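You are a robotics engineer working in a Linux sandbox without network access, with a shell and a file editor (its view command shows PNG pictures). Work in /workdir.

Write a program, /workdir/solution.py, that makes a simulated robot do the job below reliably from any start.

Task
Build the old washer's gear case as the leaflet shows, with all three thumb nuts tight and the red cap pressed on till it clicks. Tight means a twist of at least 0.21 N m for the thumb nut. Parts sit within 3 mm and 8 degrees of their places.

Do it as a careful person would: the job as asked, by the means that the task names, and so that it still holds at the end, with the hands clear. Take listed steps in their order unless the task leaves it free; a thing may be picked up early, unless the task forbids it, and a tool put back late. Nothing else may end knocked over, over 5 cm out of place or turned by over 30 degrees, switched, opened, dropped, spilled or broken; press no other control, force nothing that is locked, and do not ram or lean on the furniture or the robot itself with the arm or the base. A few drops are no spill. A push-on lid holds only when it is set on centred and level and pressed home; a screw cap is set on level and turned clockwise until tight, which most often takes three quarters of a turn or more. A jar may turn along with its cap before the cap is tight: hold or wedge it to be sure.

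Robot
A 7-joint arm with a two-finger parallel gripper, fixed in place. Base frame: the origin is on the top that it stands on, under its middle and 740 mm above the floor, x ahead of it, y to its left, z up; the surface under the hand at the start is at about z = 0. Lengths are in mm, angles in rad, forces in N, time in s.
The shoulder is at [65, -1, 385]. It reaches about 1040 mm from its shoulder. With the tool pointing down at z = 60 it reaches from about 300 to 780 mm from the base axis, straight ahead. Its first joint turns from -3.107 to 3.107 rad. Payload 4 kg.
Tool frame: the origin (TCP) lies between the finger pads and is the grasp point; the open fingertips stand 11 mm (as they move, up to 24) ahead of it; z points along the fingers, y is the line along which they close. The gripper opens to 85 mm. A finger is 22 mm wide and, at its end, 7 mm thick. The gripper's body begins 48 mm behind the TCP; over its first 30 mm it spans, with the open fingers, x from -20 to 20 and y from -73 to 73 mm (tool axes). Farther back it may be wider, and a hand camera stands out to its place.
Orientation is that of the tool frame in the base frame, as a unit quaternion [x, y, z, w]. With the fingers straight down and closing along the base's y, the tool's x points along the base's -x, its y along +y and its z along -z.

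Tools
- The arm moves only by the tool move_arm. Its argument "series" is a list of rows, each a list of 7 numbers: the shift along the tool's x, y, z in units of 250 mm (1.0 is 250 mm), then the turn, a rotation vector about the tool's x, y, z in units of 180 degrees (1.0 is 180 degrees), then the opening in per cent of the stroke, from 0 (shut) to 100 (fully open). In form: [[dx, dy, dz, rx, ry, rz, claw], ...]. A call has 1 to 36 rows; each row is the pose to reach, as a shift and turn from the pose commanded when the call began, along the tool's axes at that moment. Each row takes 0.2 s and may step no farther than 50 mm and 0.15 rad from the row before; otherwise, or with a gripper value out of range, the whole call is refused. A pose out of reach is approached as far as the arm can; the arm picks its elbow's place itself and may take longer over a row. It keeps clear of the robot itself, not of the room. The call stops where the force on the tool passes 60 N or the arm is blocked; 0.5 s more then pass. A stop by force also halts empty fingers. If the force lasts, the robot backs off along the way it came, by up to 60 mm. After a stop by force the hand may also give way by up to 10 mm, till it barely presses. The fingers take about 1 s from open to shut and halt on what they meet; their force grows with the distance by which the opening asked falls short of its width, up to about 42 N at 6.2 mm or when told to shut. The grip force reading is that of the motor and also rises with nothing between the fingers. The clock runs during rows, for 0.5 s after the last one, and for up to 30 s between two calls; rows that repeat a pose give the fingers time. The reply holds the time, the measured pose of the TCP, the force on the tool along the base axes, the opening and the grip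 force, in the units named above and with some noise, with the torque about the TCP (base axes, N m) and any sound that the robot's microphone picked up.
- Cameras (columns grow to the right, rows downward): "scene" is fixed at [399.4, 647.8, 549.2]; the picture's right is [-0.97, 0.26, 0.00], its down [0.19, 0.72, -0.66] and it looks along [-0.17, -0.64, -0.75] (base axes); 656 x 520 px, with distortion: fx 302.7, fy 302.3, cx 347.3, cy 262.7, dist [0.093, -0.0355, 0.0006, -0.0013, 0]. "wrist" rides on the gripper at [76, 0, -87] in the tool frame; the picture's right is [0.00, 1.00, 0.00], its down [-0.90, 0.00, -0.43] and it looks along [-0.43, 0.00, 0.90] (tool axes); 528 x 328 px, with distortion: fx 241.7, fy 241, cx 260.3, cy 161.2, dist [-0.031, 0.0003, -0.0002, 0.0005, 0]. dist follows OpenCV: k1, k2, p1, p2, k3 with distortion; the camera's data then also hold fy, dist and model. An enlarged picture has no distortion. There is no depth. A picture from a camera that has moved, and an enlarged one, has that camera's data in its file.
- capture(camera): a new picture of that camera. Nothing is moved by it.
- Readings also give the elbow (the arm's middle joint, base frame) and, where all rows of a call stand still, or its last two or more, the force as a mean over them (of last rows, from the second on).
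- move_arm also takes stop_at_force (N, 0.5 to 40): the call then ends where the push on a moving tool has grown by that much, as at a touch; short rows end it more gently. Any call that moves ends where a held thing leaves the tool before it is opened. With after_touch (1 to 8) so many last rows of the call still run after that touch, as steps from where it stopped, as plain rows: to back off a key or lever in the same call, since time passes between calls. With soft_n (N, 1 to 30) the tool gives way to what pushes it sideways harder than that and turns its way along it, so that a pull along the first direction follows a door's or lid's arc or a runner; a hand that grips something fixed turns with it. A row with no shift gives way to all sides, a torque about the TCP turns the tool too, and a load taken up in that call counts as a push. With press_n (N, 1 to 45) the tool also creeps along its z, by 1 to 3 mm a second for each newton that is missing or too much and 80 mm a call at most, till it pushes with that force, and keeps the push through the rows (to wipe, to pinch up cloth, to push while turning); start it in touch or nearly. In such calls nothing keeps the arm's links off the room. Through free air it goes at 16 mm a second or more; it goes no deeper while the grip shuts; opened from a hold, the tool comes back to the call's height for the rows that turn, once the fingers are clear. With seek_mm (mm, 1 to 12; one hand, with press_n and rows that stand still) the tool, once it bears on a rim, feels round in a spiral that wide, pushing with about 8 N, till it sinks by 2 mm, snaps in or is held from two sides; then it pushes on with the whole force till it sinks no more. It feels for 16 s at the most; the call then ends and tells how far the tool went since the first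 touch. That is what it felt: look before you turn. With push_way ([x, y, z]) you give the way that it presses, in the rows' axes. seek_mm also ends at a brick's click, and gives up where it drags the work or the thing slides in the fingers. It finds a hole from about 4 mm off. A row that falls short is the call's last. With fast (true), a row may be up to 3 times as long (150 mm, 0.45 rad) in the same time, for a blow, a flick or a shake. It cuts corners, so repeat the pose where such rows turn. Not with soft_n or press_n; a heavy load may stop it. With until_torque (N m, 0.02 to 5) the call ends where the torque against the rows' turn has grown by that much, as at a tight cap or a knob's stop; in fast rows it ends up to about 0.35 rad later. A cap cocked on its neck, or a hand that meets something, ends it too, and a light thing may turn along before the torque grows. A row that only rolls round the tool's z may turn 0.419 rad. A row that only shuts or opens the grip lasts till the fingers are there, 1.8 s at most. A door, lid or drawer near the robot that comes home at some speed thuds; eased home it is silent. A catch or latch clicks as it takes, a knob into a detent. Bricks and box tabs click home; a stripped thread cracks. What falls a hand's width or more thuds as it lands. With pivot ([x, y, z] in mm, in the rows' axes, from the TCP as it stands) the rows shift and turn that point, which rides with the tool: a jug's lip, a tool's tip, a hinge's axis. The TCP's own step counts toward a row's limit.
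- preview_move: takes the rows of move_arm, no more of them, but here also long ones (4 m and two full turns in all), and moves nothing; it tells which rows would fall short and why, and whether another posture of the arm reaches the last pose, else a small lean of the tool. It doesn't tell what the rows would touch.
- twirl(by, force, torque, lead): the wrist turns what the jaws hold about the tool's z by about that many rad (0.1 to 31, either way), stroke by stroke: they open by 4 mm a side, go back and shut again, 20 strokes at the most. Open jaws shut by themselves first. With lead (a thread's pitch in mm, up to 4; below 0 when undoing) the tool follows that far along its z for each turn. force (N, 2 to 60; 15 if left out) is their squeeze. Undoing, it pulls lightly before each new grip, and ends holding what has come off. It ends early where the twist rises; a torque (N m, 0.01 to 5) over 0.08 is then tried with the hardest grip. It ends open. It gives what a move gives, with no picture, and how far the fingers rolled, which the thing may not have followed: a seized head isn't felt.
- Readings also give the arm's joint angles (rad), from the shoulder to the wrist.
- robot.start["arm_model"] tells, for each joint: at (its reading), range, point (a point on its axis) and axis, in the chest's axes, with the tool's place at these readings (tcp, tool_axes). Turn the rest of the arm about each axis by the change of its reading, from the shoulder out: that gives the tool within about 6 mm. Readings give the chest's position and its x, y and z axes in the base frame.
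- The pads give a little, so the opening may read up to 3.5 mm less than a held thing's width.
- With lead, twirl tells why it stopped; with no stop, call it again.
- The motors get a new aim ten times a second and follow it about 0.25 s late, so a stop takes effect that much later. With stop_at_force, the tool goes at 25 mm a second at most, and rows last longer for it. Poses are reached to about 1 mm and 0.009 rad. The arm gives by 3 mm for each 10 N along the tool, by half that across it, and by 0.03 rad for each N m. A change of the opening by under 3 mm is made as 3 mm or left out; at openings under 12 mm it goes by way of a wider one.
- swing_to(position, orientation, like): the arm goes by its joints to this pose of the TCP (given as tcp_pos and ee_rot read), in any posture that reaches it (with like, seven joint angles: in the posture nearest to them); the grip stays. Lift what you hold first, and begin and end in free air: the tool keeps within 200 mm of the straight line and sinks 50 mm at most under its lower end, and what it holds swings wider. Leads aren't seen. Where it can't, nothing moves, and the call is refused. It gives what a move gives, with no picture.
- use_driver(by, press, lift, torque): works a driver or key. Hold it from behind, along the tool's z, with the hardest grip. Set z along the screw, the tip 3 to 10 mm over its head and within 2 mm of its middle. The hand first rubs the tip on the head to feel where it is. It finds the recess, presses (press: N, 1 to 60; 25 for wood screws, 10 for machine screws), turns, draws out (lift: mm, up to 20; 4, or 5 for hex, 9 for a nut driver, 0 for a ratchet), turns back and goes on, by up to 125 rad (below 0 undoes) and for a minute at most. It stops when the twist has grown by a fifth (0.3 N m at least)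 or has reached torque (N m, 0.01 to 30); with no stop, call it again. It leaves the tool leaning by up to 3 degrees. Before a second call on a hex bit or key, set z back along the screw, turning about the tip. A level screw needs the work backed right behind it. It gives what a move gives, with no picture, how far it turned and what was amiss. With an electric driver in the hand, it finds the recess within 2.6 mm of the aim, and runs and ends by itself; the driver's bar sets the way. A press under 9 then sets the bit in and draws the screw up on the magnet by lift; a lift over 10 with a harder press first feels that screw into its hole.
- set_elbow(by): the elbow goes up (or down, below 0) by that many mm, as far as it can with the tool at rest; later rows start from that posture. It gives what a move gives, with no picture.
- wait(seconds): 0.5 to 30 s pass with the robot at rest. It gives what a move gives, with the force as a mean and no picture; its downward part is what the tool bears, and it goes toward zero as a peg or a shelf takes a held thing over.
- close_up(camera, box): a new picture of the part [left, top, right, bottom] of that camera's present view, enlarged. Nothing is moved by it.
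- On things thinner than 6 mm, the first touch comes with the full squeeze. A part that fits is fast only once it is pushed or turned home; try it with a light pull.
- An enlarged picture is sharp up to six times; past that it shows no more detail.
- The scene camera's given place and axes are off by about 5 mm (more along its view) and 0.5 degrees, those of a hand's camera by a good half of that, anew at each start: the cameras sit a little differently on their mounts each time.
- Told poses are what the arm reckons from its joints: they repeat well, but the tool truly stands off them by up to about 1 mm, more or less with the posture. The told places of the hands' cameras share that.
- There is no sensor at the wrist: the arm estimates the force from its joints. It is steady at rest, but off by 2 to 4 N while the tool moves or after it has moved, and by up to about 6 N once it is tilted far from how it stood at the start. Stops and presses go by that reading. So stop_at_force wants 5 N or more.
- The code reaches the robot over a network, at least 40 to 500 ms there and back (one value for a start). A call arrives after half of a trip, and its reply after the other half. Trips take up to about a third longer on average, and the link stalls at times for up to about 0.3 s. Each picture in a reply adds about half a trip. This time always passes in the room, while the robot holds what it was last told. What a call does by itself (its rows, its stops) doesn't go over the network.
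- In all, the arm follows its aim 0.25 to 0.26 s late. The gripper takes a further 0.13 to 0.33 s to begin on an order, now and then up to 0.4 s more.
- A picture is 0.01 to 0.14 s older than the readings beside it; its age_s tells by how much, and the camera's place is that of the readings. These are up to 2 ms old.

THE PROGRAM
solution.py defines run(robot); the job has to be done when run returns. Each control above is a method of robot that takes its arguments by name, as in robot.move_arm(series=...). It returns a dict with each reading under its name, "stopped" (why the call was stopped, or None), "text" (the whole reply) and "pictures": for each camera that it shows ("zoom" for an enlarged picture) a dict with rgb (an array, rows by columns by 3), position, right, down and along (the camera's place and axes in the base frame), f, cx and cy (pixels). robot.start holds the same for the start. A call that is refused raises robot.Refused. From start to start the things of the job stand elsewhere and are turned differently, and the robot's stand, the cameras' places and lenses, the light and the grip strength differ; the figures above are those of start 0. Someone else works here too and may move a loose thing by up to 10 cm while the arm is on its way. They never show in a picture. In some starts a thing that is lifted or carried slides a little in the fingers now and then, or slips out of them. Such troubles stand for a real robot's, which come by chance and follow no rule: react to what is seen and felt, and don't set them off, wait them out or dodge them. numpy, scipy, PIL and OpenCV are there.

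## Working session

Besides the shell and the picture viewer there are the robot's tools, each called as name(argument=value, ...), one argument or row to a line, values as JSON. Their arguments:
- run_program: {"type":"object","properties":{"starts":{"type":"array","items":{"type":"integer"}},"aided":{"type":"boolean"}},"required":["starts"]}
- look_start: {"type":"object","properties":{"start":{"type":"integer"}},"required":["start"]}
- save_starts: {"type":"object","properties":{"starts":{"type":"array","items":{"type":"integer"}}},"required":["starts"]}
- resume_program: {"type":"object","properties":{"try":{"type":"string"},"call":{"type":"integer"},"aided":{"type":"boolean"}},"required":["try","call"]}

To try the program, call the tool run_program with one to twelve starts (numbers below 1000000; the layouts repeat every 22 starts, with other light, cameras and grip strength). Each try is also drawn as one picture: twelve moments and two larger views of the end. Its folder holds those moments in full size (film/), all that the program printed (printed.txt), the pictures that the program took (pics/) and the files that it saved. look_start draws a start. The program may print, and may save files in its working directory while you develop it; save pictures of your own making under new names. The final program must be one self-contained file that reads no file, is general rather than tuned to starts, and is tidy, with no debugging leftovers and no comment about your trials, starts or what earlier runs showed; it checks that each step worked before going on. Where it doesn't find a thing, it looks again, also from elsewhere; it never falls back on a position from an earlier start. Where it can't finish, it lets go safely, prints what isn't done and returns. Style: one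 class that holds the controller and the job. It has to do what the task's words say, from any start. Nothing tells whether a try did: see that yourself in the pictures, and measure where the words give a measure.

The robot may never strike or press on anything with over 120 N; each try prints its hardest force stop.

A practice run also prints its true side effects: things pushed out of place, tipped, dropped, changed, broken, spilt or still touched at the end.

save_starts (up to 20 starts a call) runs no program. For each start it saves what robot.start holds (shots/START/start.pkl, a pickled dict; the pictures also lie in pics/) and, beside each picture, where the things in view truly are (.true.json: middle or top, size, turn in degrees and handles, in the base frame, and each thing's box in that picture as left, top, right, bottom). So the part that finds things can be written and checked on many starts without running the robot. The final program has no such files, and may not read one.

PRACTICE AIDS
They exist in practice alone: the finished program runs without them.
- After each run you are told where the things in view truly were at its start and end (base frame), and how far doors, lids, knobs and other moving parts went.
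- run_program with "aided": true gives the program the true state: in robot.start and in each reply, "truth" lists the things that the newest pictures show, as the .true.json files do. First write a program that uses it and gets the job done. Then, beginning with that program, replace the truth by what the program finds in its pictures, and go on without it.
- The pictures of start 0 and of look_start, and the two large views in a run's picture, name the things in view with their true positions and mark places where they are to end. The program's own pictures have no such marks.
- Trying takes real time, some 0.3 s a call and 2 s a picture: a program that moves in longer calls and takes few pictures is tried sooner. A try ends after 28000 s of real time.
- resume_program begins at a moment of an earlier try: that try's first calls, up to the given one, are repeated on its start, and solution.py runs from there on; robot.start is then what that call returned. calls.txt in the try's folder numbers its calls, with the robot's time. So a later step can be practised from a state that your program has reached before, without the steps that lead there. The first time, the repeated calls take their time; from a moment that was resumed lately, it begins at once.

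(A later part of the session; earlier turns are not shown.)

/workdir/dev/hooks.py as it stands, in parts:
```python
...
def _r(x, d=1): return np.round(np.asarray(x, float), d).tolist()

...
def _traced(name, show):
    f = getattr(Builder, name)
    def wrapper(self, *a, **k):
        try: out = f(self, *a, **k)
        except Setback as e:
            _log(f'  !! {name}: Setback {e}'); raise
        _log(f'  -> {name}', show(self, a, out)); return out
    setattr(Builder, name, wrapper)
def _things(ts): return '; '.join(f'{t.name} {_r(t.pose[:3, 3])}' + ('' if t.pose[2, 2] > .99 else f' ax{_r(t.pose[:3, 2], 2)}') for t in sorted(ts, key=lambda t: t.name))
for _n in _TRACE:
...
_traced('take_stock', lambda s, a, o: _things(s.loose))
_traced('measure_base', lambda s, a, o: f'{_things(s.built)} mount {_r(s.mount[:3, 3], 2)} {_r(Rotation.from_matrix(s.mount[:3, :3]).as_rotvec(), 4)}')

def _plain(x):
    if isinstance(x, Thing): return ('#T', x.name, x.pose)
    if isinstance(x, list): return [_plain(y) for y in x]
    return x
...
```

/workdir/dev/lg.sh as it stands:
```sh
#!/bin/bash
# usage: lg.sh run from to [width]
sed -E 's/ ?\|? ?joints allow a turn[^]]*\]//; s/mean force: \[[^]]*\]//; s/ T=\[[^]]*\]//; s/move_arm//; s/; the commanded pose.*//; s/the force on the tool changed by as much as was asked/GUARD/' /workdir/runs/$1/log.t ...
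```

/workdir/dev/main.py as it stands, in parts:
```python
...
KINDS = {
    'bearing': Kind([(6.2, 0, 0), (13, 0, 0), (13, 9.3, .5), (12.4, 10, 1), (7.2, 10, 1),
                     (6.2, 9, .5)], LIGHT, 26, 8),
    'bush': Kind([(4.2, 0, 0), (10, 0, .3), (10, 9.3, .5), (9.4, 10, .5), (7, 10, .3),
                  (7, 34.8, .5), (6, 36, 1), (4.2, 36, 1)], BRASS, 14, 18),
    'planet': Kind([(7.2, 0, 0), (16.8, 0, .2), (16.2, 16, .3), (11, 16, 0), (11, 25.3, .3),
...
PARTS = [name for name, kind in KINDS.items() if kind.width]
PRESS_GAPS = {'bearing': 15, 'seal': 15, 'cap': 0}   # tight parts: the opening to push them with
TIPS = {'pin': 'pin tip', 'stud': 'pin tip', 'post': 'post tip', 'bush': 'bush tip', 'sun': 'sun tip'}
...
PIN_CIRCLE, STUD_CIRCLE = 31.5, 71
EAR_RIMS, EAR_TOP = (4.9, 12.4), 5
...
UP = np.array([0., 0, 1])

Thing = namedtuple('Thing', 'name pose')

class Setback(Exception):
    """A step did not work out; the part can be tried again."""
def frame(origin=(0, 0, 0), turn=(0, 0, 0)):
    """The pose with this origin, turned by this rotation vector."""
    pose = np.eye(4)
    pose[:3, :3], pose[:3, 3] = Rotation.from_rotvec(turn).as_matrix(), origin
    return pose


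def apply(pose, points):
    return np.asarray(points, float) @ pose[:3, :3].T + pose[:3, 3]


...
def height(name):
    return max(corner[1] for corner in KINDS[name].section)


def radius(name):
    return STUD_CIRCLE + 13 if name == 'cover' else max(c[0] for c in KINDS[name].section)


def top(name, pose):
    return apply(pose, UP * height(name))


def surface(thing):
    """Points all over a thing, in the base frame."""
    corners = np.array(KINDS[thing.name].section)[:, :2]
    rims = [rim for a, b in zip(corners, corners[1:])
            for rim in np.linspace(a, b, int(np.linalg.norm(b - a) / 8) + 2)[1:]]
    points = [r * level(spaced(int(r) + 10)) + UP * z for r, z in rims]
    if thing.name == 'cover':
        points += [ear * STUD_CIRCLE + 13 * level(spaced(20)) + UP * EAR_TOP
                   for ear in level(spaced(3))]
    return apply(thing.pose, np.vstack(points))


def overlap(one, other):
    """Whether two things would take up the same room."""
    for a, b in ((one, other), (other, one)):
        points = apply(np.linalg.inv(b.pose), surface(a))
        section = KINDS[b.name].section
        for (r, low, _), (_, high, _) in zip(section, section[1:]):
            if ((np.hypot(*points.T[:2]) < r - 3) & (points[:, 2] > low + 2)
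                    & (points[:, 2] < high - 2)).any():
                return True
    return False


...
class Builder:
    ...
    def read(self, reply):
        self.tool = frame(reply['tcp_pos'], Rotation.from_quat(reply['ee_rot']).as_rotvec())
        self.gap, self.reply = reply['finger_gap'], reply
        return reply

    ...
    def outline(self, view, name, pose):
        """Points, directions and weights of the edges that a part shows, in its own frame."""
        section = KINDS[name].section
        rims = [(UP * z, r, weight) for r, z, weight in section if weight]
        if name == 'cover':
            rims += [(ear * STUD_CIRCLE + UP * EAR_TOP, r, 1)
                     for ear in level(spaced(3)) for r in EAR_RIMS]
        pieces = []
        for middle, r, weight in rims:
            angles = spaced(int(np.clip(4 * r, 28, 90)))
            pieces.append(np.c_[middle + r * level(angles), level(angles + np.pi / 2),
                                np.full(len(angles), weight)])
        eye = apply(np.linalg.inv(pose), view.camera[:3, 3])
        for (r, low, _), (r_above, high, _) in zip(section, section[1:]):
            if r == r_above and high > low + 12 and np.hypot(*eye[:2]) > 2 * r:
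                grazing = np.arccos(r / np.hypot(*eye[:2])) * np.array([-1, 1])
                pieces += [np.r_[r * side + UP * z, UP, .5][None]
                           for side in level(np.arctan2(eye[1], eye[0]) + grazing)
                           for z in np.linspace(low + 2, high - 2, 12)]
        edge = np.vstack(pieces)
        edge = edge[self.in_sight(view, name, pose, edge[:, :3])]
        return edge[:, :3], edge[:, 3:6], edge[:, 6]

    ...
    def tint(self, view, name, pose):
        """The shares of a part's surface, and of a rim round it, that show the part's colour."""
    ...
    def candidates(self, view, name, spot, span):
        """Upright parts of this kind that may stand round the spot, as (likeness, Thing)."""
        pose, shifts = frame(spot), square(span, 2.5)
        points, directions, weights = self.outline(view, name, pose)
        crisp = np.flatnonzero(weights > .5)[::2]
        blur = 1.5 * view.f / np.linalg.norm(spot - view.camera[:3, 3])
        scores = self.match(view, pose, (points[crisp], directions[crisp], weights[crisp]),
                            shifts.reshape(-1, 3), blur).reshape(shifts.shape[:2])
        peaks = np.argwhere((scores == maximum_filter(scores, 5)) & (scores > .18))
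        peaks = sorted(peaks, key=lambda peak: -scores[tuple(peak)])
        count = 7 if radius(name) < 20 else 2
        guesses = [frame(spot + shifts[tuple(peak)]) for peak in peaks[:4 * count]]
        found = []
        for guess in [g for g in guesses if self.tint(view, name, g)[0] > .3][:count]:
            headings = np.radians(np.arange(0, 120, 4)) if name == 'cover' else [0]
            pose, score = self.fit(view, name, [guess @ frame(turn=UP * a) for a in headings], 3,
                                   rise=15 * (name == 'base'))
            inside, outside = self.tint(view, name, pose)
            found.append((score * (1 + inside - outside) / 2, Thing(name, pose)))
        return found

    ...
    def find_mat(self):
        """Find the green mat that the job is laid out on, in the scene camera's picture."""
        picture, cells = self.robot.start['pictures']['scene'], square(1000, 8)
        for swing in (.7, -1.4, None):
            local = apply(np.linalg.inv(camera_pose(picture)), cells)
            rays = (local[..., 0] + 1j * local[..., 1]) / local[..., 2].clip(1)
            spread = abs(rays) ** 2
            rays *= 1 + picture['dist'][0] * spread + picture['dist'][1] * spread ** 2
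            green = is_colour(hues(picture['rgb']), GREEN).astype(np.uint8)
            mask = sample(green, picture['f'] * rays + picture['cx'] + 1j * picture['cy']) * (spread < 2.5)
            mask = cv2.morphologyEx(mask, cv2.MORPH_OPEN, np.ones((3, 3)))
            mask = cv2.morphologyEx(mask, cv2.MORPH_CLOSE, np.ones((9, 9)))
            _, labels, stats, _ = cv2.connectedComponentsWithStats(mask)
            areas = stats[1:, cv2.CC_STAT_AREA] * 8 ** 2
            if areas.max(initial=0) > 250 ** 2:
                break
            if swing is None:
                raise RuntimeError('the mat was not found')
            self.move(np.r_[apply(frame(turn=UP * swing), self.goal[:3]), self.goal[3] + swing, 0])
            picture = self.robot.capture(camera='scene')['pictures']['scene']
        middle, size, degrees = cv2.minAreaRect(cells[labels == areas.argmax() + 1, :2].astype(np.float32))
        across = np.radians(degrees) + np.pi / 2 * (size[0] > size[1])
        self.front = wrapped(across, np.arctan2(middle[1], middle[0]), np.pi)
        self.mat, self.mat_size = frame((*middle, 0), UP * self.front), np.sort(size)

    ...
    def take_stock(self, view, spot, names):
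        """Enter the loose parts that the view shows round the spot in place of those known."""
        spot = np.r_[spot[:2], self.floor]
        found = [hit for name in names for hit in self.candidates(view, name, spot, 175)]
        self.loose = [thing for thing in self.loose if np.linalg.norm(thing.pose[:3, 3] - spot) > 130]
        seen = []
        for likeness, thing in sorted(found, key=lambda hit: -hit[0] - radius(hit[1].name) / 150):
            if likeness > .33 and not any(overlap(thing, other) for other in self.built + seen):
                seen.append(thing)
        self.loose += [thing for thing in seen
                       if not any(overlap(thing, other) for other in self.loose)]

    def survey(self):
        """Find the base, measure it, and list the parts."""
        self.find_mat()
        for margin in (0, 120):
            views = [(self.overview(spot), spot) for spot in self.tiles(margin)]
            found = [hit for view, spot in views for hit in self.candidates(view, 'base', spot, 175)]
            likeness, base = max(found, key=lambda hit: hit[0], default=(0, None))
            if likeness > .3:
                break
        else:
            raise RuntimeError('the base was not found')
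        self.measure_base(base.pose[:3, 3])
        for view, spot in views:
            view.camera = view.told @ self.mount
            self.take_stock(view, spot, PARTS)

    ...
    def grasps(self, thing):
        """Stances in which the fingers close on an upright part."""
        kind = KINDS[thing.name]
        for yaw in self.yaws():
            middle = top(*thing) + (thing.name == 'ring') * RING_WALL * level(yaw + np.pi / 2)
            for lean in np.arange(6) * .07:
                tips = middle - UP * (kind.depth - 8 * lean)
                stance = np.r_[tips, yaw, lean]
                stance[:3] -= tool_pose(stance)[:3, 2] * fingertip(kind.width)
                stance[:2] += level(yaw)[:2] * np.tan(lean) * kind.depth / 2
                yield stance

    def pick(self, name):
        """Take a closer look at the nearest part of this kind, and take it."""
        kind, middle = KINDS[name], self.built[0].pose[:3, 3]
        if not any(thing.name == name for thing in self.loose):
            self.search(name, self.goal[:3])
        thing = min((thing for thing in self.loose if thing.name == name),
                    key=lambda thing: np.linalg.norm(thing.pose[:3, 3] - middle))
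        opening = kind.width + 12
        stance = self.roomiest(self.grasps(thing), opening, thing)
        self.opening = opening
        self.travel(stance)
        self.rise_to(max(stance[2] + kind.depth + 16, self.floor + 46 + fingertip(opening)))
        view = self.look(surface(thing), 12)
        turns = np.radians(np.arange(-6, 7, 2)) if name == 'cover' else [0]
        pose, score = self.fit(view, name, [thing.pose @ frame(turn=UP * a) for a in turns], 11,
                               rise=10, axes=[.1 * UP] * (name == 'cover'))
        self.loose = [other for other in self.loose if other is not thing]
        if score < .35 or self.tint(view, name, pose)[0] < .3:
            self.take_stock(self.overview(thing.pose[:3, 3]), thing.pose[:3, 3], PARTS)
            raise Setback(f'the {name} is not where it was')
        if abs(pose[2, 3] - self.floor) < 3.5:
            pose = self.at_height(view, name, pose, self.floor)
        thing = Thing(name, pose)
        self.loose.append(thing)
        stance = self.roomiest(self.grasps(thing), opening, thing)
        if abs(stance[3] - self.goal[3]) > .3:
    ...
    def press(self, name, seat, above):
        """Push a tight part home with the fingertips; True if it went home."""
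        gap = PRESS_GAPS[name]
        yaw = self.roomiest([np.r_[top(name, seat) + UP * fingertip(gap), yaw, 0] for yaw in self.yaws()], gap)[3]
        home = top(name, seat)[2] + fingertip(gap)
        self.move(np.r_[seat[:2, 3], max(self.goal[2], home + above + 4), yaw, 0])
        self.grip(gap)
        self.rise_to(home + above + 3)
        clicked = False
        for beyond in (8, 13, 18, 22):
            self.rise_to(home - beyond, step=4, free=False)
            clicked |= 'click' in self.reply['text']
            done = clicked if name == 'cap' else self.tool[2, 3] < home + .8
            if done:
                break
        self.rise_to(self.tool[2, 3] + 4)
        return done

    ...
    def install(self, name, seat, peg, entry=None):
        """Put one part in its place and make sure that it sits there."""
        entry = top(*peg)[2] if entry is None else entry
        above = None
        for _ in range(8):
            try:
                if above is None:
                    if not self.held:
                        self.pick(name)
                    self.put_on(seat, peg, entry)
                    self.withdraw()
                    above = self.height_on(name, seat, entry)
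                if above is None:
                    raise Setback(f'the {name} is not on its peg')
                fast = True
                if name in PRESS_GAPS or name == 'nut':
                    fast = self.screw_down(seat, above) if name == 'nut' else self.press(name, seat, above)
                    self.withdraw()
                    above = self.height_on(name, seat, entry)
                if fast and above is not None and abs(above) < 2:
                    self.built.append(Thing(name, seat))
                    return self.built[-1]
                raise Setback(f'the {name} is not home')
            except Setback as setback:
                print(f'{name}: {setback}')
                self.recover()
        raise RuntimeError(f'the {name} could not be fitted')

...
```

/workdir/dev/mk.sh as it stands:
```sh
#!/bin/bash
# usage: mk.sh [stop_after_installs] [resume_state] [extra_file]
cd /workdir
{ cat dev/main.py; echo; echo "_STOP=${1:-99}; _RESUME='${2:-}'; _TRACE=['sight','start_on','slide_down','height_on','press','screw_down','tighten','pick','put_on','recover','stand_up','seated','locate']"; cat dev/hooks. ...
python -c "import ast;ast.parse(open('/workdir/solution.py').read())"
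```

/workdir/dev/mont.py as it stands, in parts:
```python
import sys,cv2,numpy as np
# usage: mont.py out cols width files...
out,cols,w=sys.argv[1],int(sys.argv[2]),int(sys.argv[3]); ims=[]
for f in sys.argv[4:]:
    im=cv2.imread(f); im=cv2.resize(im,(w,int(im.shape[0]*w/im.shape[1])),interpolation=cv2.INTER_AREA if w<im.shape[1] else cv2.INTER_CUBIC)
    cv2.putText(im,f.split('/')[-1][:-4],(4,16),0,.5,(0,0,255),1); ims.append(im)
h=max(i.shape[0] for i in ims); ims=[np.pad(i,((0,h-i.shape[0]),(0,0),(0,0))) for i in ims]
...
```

```bash
cd /workdir && ls runs/011_start2/o01[6-8]* ; python dev/mont.py /tmp/m.png 2 700 runs/011_start2/o0165_0.jpg runs/011_start2/o0171_0.jpg runs/011_start2/o0180_0.jpg runs/011_start0/o0124_0.jpg; dev/lg.sh 011_start0 106 125; ls runs/011_start0/o01*
```

```text
runs/011_start2/o0162_0.jpg
runs/011_start2/o0165_0.jpg
runs/011_start2/o0171_0.jpg
runs/011_start2/o0171_1.jpg
runs/011_start2/o0180_0.jpg
#106 t=168 r=2 [2] withdraw<install  p=[351.1, 312.3, 119.2] F=[-0.6, 0.4, 0.6] gap=18.8 gf=0.0 j7=0.74
   fit height_on bush [350.65, 313.24, 21.4] axis [0.0, 0.005] head -0.0 score 0.82 tint [0.54, 0.0] d=[0.4, -0.0, -0.2]
  -> height_on -0.11652381298447168
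== install 6 planet at call 107 t=168 real=482
#108 t=171 r=4 [9] travel<pick  p=[215.0, 464.7, 82.2] F=[-0.4, 0.2, 1.4] gap=34.0 gf=0.0 j7=0.35
#109 t=172 r=2 [1] pick<install  p=[215.8, 464.6, 76.2] F=[-0.7, -0.7, 1.3] gap=34.0 gf=0.1 j7=0.35
   fit pick planet [215.53, 465.01, 8.14] axis [0.0, 0.0] head 0.0 score 0.53 tint [0.59, 0.0] d=[0.2, 0.3, 0.6]
#111 t=174 r=2 [1] pick<install  p=[216.1, 464.7, 64.2] F=[-0.1, -0.5, 1.4] gap=34.0 gf=0.0 j7=0.35
#112 t=175 r=2 [3] pick<install {'stop_at_force': 10} p=[214.9, 465.2, 49.5] F=[0.6, -0.2, 1.5] gap=34.0 gf=0.0 j7=0.34
#113 t=177 r=8 [1] grip<pick  p=[214.9, 465.2, 49.9] F=[0.7, -0.2, 2.0] gap=22.0 gf=41.9 j7=0.34 
  -> pick None
#114 t=180 r=10 [11] travel<sight  p=[381.5, 332.7, 136.2] F=[0.0, 0.0, 1.4] gap=22.0 gf=42.0 j7=0.74
   fit sight planet [381.45, 331.83, 93.67] axis [0.003, 0.009] head -0.0 score 0.66 tint [0.54, 0.23] d=[-0.0, -0.3, -0.2]
   fit sight bush tip [382.04, 344.69, 51.58] axis [0.0, 0.0] head 0.0 score 0.60 tint [0.01, 0.65] d=[0.3, -0.1, 0.0]
  -> sight [382.04, 344.69, 57.58]
#116 t=181 r=3 [1] start_on<put_on  p=[382.2, 345.6, 107.5] F=[0.5, -0.1, 0.9] gap=22.0 gf=41.9 j7=0.74
#117 t=182 r=2 [1] start_on<put_on  p=[381.7, 345.1, 102.1] F=[-0.7, -1.2, -0.4] gap=22.0 gf=42.1 j7=0.74
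#118 t=184 r=5 [3] start_on<put_on  p=[381.5, 344.6, 95.4] F=[-0.8, -1.5, 0.3] gap=22.0 gf=41.6 j7=0.74
  -> start_on True
#119 t=186 r=19 [6] slide_down<put_on {'stop_at_force': 9} p=[381.9, 345.0, 73.6] F=[0.0, 0.7, 2.3] gap=22.0 gf=42.0 j7=0.73 | stopped in row 6: GUARD
  -> slide_down True
#120 t=187 r=9 [1] let_go<put_on  p=[382.0, 345.0, 73.6] F=[0.0, 0.7, 1.8] gap=22.0 gf=41.9 j7=0.73 
#121 t=189 r=9 [1] grip<let_go  p=[382.0, 345.0, 73.6] F=[0.4, 0.8, 1.5] gap=26.8 gf=0.0 j7=0.73 
  -> put_on None
#122 t=190 r=1 [1] withdraw<install  p=[381.3, 344.9, 118.5] F=[-0.4, 0.6, 1.6] gap=26.8 gf=0.2 j7=0.73
   fit height_on planet [381.99, 344.44, 30.81] axis [-0.006, 0.008] head 0.0 score 0.50 tint [0.71, 0.32] d=[0.2, -0.3, -0.8]
  -> height_on -0.15401998364037084
#124 t=192 r=3 [3] run<run  p=[381.6, 344.4, 227.6] F=[-0.4, -0.4, 2.3] gap=26.8 gf=0.1 j7=0.72
== end at call 124 t=192 real=564
runs/011_start0/o0107_0.jpg
runs/011_start0/o0110_0.jpg
runs/011_start0/o0115_0.jpg
runs/011_start0/o0115_1.jpg
runs/011_start0/o0123_0.jpg[ WARN:0@0.025] global loadsave.cpp:275 findDecoder imread_('runs/011_start0/o0124_0.jpg'): can't open/read file: check file path/integrity
Traceback (most recent call last):
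  File "/workdir/dev/mont.py", line 5, in <module>
    im=cv2.imread(f); im=cv2.resize(im,(w,int(im.shape[0]*w/im.shape[1])),interpolation=cv2.INTER_AREA if w<im.shape[1] else cv2.INTER_CUBIC)
                                              ^^^^^^^^
AttributeError: 'NoneType' object has no attribute 'shape'
```

View /tmp/m.png

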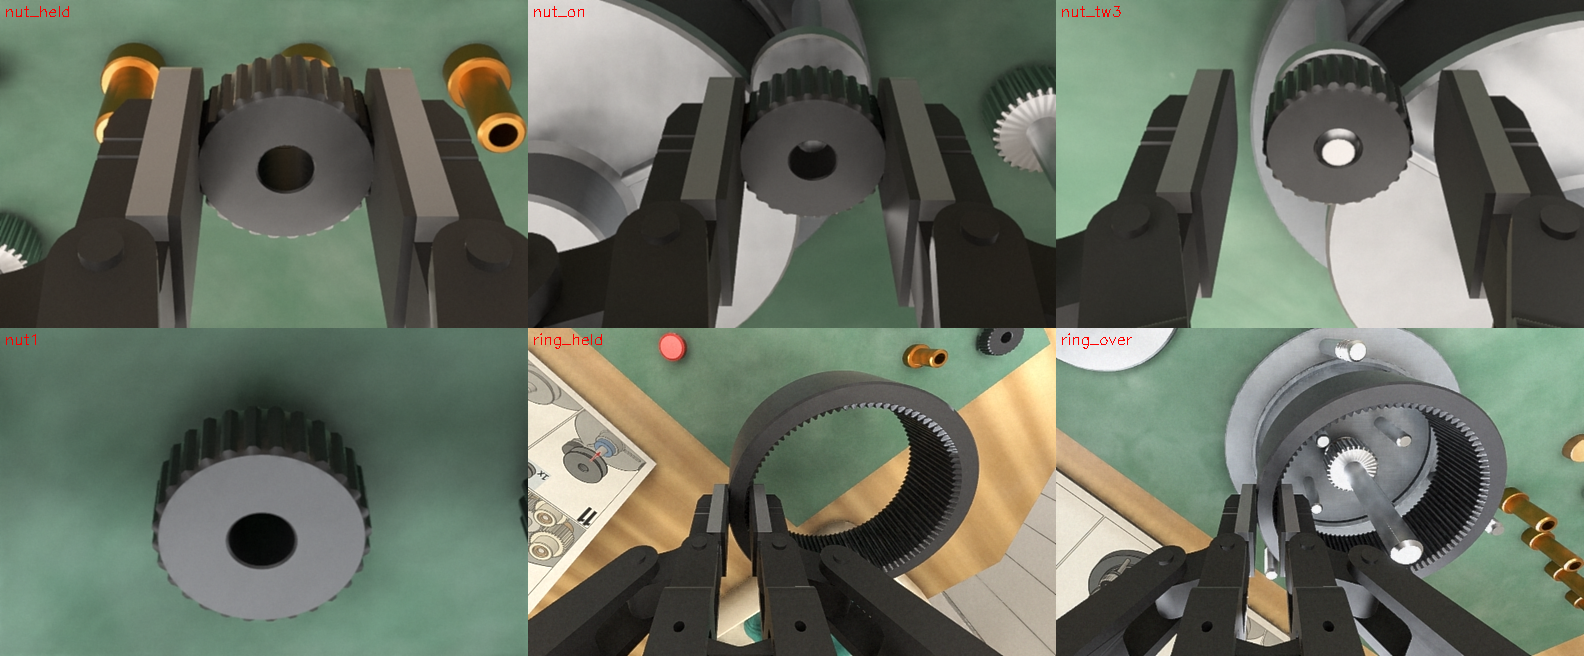

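```bash
cd /workdir && python dev/mont.py /tmp/m.png 2 700 runs/011_start2/o0165_0.jpg runs/011_start2/o0171_0.jpg runs/011_start2/o0180_0.jpg runs/011_start0/o0123_0.jpg
```

```text
(no output)
```

View /tmp/m.png

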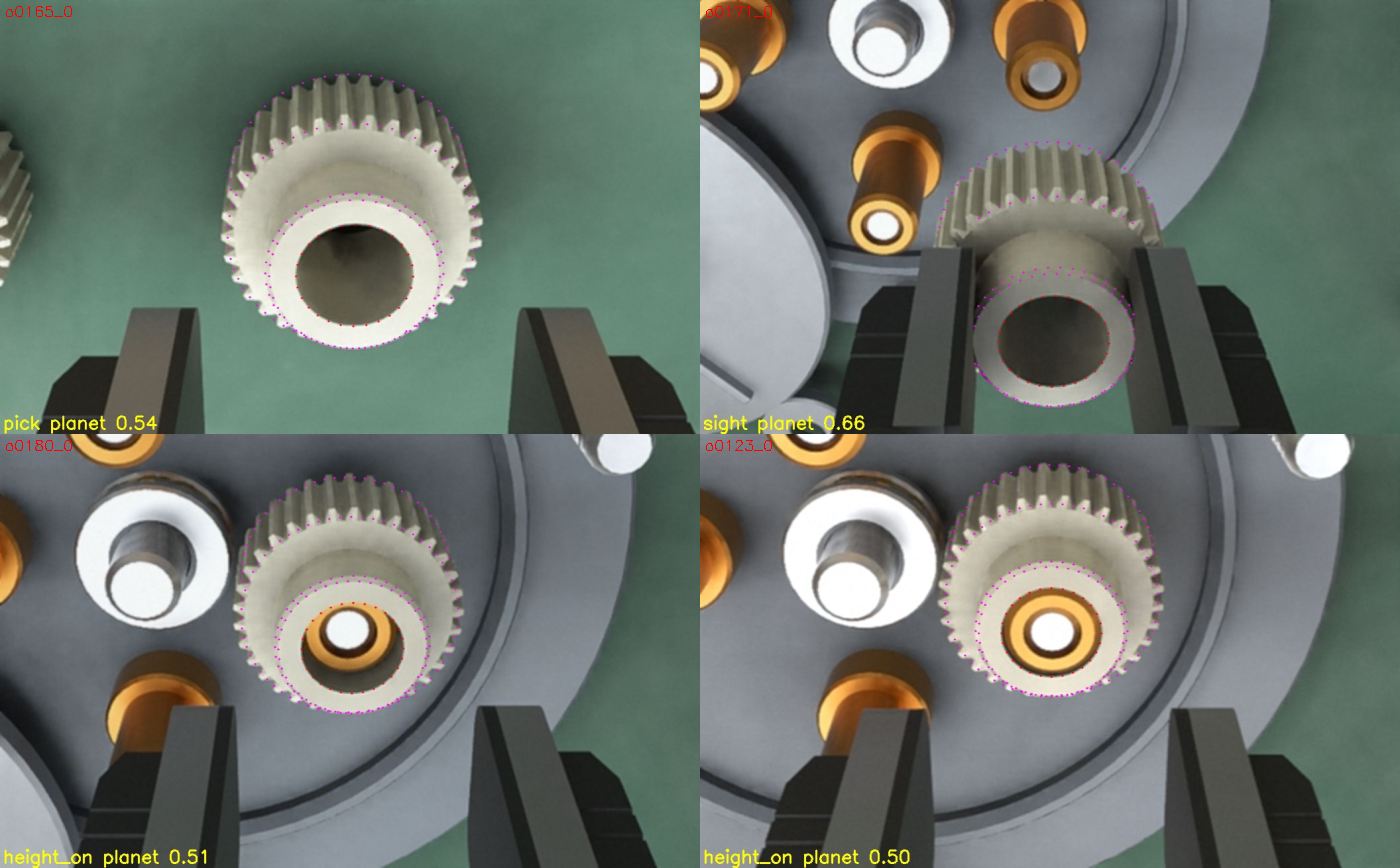

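```bash
cd /workdir && python - <<'EOF'
import re
s=open('dev/main.py').read()
def rep(a,b,n=1):
    global s
    assert s.count(a)>=1, a
    s=s.replace(a,b) if n==0 else s.replace(a,b,n)
rep("Thing = namedtuple('Thing', 'name pose')","Thing = namedtuple('Thing', 'name pose likeness', defaults=(1.,))")
rep("""        points += [ear * STUD_CIRCLE + 13 * level(spaced(20)) + UP * EAR_TOP
                   for ear in level(spaced(3))]""","""        points += [ear * STUD_CIRCLE + r * level(spaced(20)) + UP * EAR_TOP
                   for ear in level(spaced(3)) for r in EAR_RIMS]""")
rep("""    for a, b in ((one, other), (other, one)):
        points = apply(np.linalg.inv(b.pose), surface(a))
        section = KINDS[b.name].section
        for (r, low, _), (_, high, _) in zip(section, section[1:]):
            if ((np.hypot(*points.T[:2]) < r - 3) & (points[:, 2] > low + 2)
                    & (points[:, 2] < high - 2)).any():
                return True
    return False
""","""    if np.linalg.norm(middle(one) - middle(other)) < 8:
        return True
    for a, b in ((one, other), (other, one)):
        x, y, z = apply(np.linalg.inv(b.pose), surface(a)).T
        section = KINDS[b.name].section
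        hollow = section[0][0] + 2 if b.name == 'ring' else -1
        for (r, low, _), (_, high, _) in zip(section, section[1:]):
            if ((hollow < np.hypot(x, y)) & (np.hypot(x, y) < r - 3)
                    & (low + 2 < z) & (z < high - 2)).any():
                return True
    return False
""")
rep("""def top(name, pose):
    return apply(pose, UP * height(name))
""","""def top(thing):
    return apply(thing.pose, UP * height(thing.name))


def middle(thing):
    return apply(thing.pose, UP * height(thing.name) / 2)
""")
s=re.sub(r"top\(\*([a-z_.]+(?:\(layout\)\[0\])?)\)",r"top(\1)",s)
s=re.sub(r"top\((name|peg\.name|'nut'), (pose|seat)\)",r"top(Thing(\1, \2))",s)
rep("""        found = [hit for name in names for hit in self.candidates(view, name, spot, 175)]
        self.loose = [thing for thing in self.loose if np.linalg.norm(thing.pose[:3, 3] - spot) > 130]
        seen = []
        for likeness, thing in sorted(found, key=lambda hit: -hit[0] - radius(hit[1].name) / 150):
            if likeness > .33 and not any(overlap(thing, other) for other in self.built + seen):
                seen.append(thing)
        self.loose += [thing for thing in seen
                       if not any(overlap(thing, other) for other in self.loose)]
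""","""        found = [thing for name in names for thing in self.candidates(view, name, spot, 175)]
        found += [thing for thing in self.loose if np.linalg.norm(thing.pose[:3, 3] - spot) > 130]
        self.loose = []
        for thing in sorted(found, key=lambda thing: -thing.likeness - radius(thing.name) / 150):
            others = self.built + self.loose
            if (thing.likeness > .33 and not any(overlap(thing, other) for other in others)
                    and sum(other.name == thing.name for other in others) <= COUNTS.get(thing.name, 1)):
                self.loose.append(thing)
""")
rep("found.append((score * (1 + inside - outside) / 2, Thing(name, pose)))","found.append(Thing(name, pose, score * (1 + inside - outside) / 2))")
rep("""            likeness, base = max(found, key=lambda hit: hit[0], default=(0, None))
            if likeness > .3:""","""            base = max(found, key=lambda thing: thing.likeness, default=None)
            if base and base.likeness > .3:""")
rep("PRESS_GAPS = {","COUNTS = {'bearing': 2, 'bush': 4, 'planet': 4, 'nut': 3}\nPRESS_GAPS = {")
rep("""        middle, size, degrees = cv2.minAreaRect""","""        centre, size, degrees = cv2.minAreaRect""")
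rep("np.arctan2(middle[1], middle[0]), np.pi)","np.arctan2(centre[1], centre[0]), np.pi)")
rep("frame((*middle, 0), UP * self.front)","frame((*centre, 0), UP * self.front)")
rep("for middle, r, weight in rims:","for centre, r, weight in rims:")
rep("np.c_[middle + r * level(angles)","np.c_[centre + r * level(angles)")
rep("middle = top(thing) + (thing.name","centre = top(thing) + (thing.name")
rep("tips = middle - UP","tips = centre - UP")
rep("""        kind, middle = KINDS[name], self.built[0].pose[:3, 3]
""","""        kind = KINDS[name]
""")
rep("""                    key=lambda thing: np.linalg.norm(thing.pose[:3, 3] - middle))""","""                    key=lambda thing: np.linalg.norm(middle(thing) - middle(self.built[0]))
                    - 2000 * min(thing.likeness, .5))""")
rep("if score < .35 or self.tint(view, name, pose)[0] < .3:","if score < .35 or self.tint(view, name, pose)[0] < .3 or pose[2, 3] < self.floor - 3.5:")
rep("PRESS_GAPS = {'bearing': 15, 'seal': 15, 'cap': 0}   # tight parts: the opening to push them with","PRESS_FITS = 'bearing', 'seal', 'cap'")
rep("gap = PRESS_GAPS[name]\n","gap = 0 if name in ('cap', 'sun', 'bush', 'ring') else 15\n")
rep("PRESS_GAPS","PRESS_FITS",0)
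rep("if name in PRESS_FITS or name == 'nut':","if name in PRESS_FITS or name == 'nut' or above > 1.5:")
rep("""                if above is None:
                    raise Setback(f'the {name} is not on its peg')""","""                if above is None:
                    raise RuntimeError(f'the {name} is not on its peg')""")
rep("for _ in range(8):\n            try:","for _ in range(5):\n            try:")
open('dev/main.py','w').write(s)
h=open('dev/hooks.py').read()
h=h.replace("return ('#T', x.name, x.pose)","return ('#T', *x)")
h=h.replace("f'{t.name} {_r(t.pose[:3, 3])}'","f'{t.name} {t.pose[0, 3]:.0f},{t.pose[1, 3]:.0f},{t.pose[2, 3]:.0f} {t.likeness:.2f}'")
h=h.replace("_traced('measure_base', lambda s, a, o: f'{_things(s.built)} mount","_traced('measure_base', lambda s, a, o: f'{_r(s.built[0].pose[:3, 3], 2)} {_r(s.built[2].pose[:3, 3], 2)} {_r(s.built[6].pose[:3, 3], 2)} mount")
open('dev/hooks.py','w').write(h)
EOF
grep -n "top(" dev/main.py | cut -c1-150; dev/mk.sh 99
```

```text
129:def top(thing):
287:        tops = [max(thing.pose[2, 3], top(thing)[2]) for thing in self.built + self.loose
436:        ray = top(Thing(name, pose)) - eye
460:        pivot, ticks = top(Thing(name, pose)), np.arange(-3, 3.1, .5)
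627:        post = top(self.pegs(layout)[0])
652:                    sightings.append((view, index, self.project(view, top(Thing(peg.name, pose)))))
658:            tops = [top(peg) for peg in self.pegs(x[:5])]
684:            centre = top(thing) + (thing.name == 'ring') * RING_WALL * level(yaw + np.pi / 2)
728:        self.held.pose[1, 3] += (name == 'ring') * RING_WALL - top(self.held)[1]
733:        ray = top(Thing(name, pose)) - view.camera[:3, 3]
827:        view = self.look([seat[:3, 3], top(Thing(name, seat)) + UP * heights[-1]], radius(name) + 4)
830:        ray = top(Thing(name, pose)) - view.camera[:3, 3]
840:        yaw = self.roomiest([np.r_[top(Thing(name, seat)) + UP * fingertip(gap), yaw, 0] for yaw in self.yaws()], gap)[3]
841:        home = top(Thing(name, seat))[2] + fingertip(gap)
869:        home = top(Thing('nut', seat))[2] - kind.depth + fingertip(kind.width)
915:        entry = top(peg)[2] if entry is None else entry
```

run_program(
  starts=[0,1,2,3],
)

```text
start 0: the program ran to its end; ended at 1249 s after 836 calls; force stops 0; side effects: none; picture: runs/012_start0/film.png
truly, at the start (base frame, mm): thrust bearing middle [478.0, 472.0, 20.0], turned -180.0 degrees; thrust bearing middle [528.0, 472.0, 20.0], turned -180.0 degrees; flanged bush middle [485.0, 415.0, 26.0], turned -180.0 degrees; planet gear middle [215.0, 465.0, 21.0], turned -180.0 degrees; flanged bush middle [540.0, 415.0, 26.0], turned -180.0 degrees; planet gear middle [153.0, 465.0, 21.0], turned -180.0 degrees; flanged bush middle [595.0, 415.0, 26.0], turned -180.0 degrees; planet gear middle [91.0, 465.0, 21.0], turned -180.0 degrees; flanged bush middle [650.0, 415.0, 26.0], turned -180.0 degrees; planet gear middle [29.0, 465.0, 21.0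], turned -180.0 degrees; sun gear shaft middle [485.0, 340.0, 51.0], turned -180.0 degrees; ring gear middle [615.0, 298.0, 27.0], turned -180.0 degrees; gear case cover middle [160.0, 303.0, 19.0], turned 180.0 degrees; shaft seal middle [25.0, 270.0, 20.0], turned -180.0 degrees; belt pulley middle [28.0, 345.0, 16.0], turned -180.0 degrees; thumb nut middle [585.0, 472.0, 16.0], turned -180.0 degrees
truly, at the end (base frame, mm): ring gear middle [351.0, 346.0, 41.0], turned -135.0 degrees; gear case cover middle [351.0, 334.0, 71.0], turned 180.0 degrees; belt pulley middle [351.0, 346.0, 99.0], turned -180.0 degrees; thumb nut middle [412.0, 382.0, 76.0], turned -138.0 degrees; thumb nut middle [289.0, 381.0, 74.0], turned 103.0 degrees; thumb nut middle [351.0, 275.0, 73.0], turned 172.0 degrees; shaft cap middle [351.0, 346.0, 116.0], turned 163.0 degrees; gear case base middle [351.0, 346.0, 45.0], turned -180.0 degrees; green work board middle [350.0, 360.0, 9.0], turned -180.0 degrees; leaflet middle [413.0, 81.0, 133.0], turned 175.0 degrees
planet: the planet is not where it was
planet: the planet is not where it was
nut: the nut is not home
nut: the nut is not home
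nut: the nut is not home
nut: the nut is not home
seal: the seal would not go on
cap: the cap is not home
cap: the cap is not home
cap: the cap is not home
cap: the cap is not home
cap: the cap is not home
Not finished: the cap could not be fitted.

start 1: the program ran to its end; ended at 1126 s after 855 calls; force stops 0; side effects: none; picture: runs/012_start1/film.png
truly, at the start (base frame, mm): thrust bearing middle [478.0, 472.0, 20.0], turned -180.0 degrees; thrust bearing middle [528.0, 472.0, 20.0], turned -180.0 degrees; flanged bush middle [485.0, 415.0, 26.0], turned -180.0 degrees; planet gear middle [215.0, 465.0, 21.0], turned -180.0 degrees; flanged bush middle [540.0, 415.0, 26.0], turned -180.0 degrees; planet gear middle [153.0, 465.0, 21.0], turned -180.0 degrees; flanged bush middle [595.0, 415.0, 26.0], turned -180.0 degrees; planet gear middle [91.0, 465.0, 21.0], turned -180.0 degrees; flanged bush middle [650.0, 415.0, 26.0], turned -180.0 degrees; planet gear middle [29.0, 465.0, 21.0], turned -180.0 degrees; sun gear shaft middle [485.0, 340.0, 51.0], turned -180.0 degrees; ring gear middle [615.0, 298.0, 27.0], turned -180.0 degrees; gear case cover middle [160.0, 303.0, 19.0], turned 180.0 degrees; shaft seal middle [25.0, 270.0, 20.0], turned -180.0 degrees; belt pulley middle [28.0, 345.0, 16.0], turned -180.0 degrees; thumb nut middle [585.0, 472.0, 16.0], turned -180.0 degrees
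truly, at the end (base frame, mm): ring gear middle [350.0, 345.0, 41.0], turned -135.0 degrees; gear case cover middle [351.0, 334.0, 71.0], turned -180.0 degrees; belt pulley middle [351.0, 346.0, 99.0], turned 180.0 degrees; thumb nut middle [412.0, 381.0, 74.0], turned 138.0 degrees; thumb nut middle [289.0, 381.0, 73.0], turned -96.0 degrees; thumb nut middle [351.0, 275.0, 74.0], turned 134.0 degrees; shaft cap middle [351.0, 346.0, 116.0], turned -180.0 degrees; gear case base middle [351.0, 346.0, 45.0], turned -180.0 degrees; green work board middle [350.0, 360.0, 9.0], turned -180.0 degrees; leaflet middle [378.0, 93.0, 133.0], turned 179.0 degrees
planet: the planet is not where it was
nut: the nut is not home
nut: the nut is not home
nut: the nut is not home
nut: the nut is not home
nut: the nut is not home
nut: the nut is not home
nut: the nut is not home
cap: the cap is not home
cap: the cap is not home
cap: the cap is not home
cap: the cap is not home
cap: the cap is not home
Not finished: the cap could not be fitted.

start 2: the program ran to its end; ended at 1214 s after 809 calls; force stops 0; side effects: none; picture: runs/012_start2/film.png
truly, at the start (base frame, mm): thrust bearing middle [478.0, 472.0, 20.0], turned -180.0 degrees; thrust bearing middle [528.0, 472.0, 20.0], turned -180.0 degrees; flanged bush middle [485.0, 415.0, 26.0], turned -180.0 degrees; planet gear middle [215.0, 465.0, 21.0], turned -180.0 degrees; flanged bush middle [540.0, 415.0, 26.0], turned -180.0 degrees; planet gear middle [153.0, 465.0, 21.0], turned -180.0 degrees; flanged bush middle [595.0, 415.0, 26.0], turned -180.0 degrees; planet gear middle [91.0, 465.0, 21.0], turned -180.0 degrees; flanged bush middle [650.0, 415.0, 26.0], turned -180.0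 degrees; planet gear middle [29.0, 465.0, 21.0], turned -180.0 degrees; sun gear shaft middle [485.0, 340.0, 51.0], turned -180.0 degrees; ring gear middle [615.0, 298.0, 27.0], turned -180.0 degrees; gear case cover middle [160.0, 303.0, 19.0], turned 180.0 degrees; shaft seal middle [25.0, 270.0, 20.0], turned -180.0 degrees; belt pulley middle [28.0, 345.0, 16.0], turned -180.0 degrees; thumb nut middle [585.0, 472.0, 16.0], turned -180.0 degrees
truly, at the end (base frame, mm): ring gear middle [350.0, 346.0, 41.0], turned -136.0 degrees; gear case cover middle [350.0, 334.0, 71.0], turned -180.0 degrees; belt pulley middle [350.0, 345.0, 99.0], turned 179.0 degrees; thumb nut middle [412.0, 381.0, 74.0], turned -136.0 degrees; thumb nut middle [289.0, 381.0, 73.0], turned 154.0 degrees; thumb nut middle [351.0, 275.0, 74.0], turned 15.0 degrees; shaft cap middle [350.0, 346.0, 116.0], turned 129.0 degrees; gear case base middle [351.0, 346.0, 45.0], turned 180.0 degrees; green work board middle [350.0, 360.0, 9.0], turned 180.0 degrees; leaflet middle [380.0, 74.0, 133.0], turned -178.0 degrees
nut: the nut is not home
nut: the nut is not home
nut: the nut is not home
nut: the nut is not home
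nut: the nut is not home
cap: the cap is not where it was
cap: the cap is not home
cap: the cap is not home
cap: the cap is not home
cap: the cap is not home
Not finished: the cap could not be fitted.

start 3: the program ran to its end; ended at 1154 s after 810 calls; force stops 0; side effects: none; picture: runs/012_start3/film.png
truly, at the start (base frame, mm): thrust bearing middle [478.0, 472.0, 20.0], turned -180.0 degrees; thrust bearing middle [528.0, 472.0, 20.0], turned -180.0 degrees; flanged bush middle [485.0, 415.0, 26.0], turned -180.0 degrees; planet gear middle [215.0, 465.0, 21.0], turned -180.0 degrees; flanged bush middle [540.0, 415.0, 26.0], turned -180.0 degrees; planet gear middle [153.0, 465.0, 21.0], turned -180.0 degrees; flanged bush middle [595.0, 415.0, 26.0], turned -180.0 degrees; planet gear middle [91.0, 465.0, 21.0], turned -180.0 degrees; flanged bush middle [650.0, 415.0, 26.0], turned -180.0 degrees; planet gear middle [29.0, 465.0, 21.0], turned -180.0 degrees; sun gear shaft middle [485.0, 340.0, 51.0], turned -180.0 degrees; ring gear middle [615.0, 298.0, 27.0], turned -180.0 degrees; gear case cover middle [160.0, 303.0, 19.0], turned 180.0 degrees; shaft seal middle [25.0, 270.0, 20.0], turned -180.0 degrees; belt pulley middle [28.0, 345.0, 16.0], turned -180.0 degrees; thumb nut middle [585.0, 472.0, 16.0], turned -180.0 degrees
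truly, at the end (base frame, mm): ring gear middle [351.0, 345.0, 41.0], turned -135.0 degrees; gear case cover middle [352.0, 334.0, 71.0], turned -180.0 degrees; belt pulley middle [351.0, 346.0, 99.0], turned 180.0 degrees; thumb nut middle [412.0, 381.0, 75.0], turned 24.0 degrees; thumb nut middle [289.0, 381.0, 75.0], turned 25.0 degrees; thumb nut middle [351.0, 275.0, 74.0], turned -123.0 degrees; shaft cap middle [351.0, 346.0, 116.0], turned -179.0 degrees; gear case base middle [351.0, 346.0, 45.0], turned -180.0 degrees; green work board middle [350.0, 360.0, 9.0], turned 180.0 degrees; leaflet middle [336.0, 72.0, 133.0], turned 177.0 degrees
planet: the planet is not where it was
nut: the nut is not home
nut: the nut is not home
nut: the nut is not home
nut: the nut is not home
nut: the nut is not home
nut: the nut is not home
cap: the cap is not home
cap: the cap is not home
cap: the cap is not home
cap: the cap is not home
cap: the cap is not home
Not finished: the cap could not be fitted.
```

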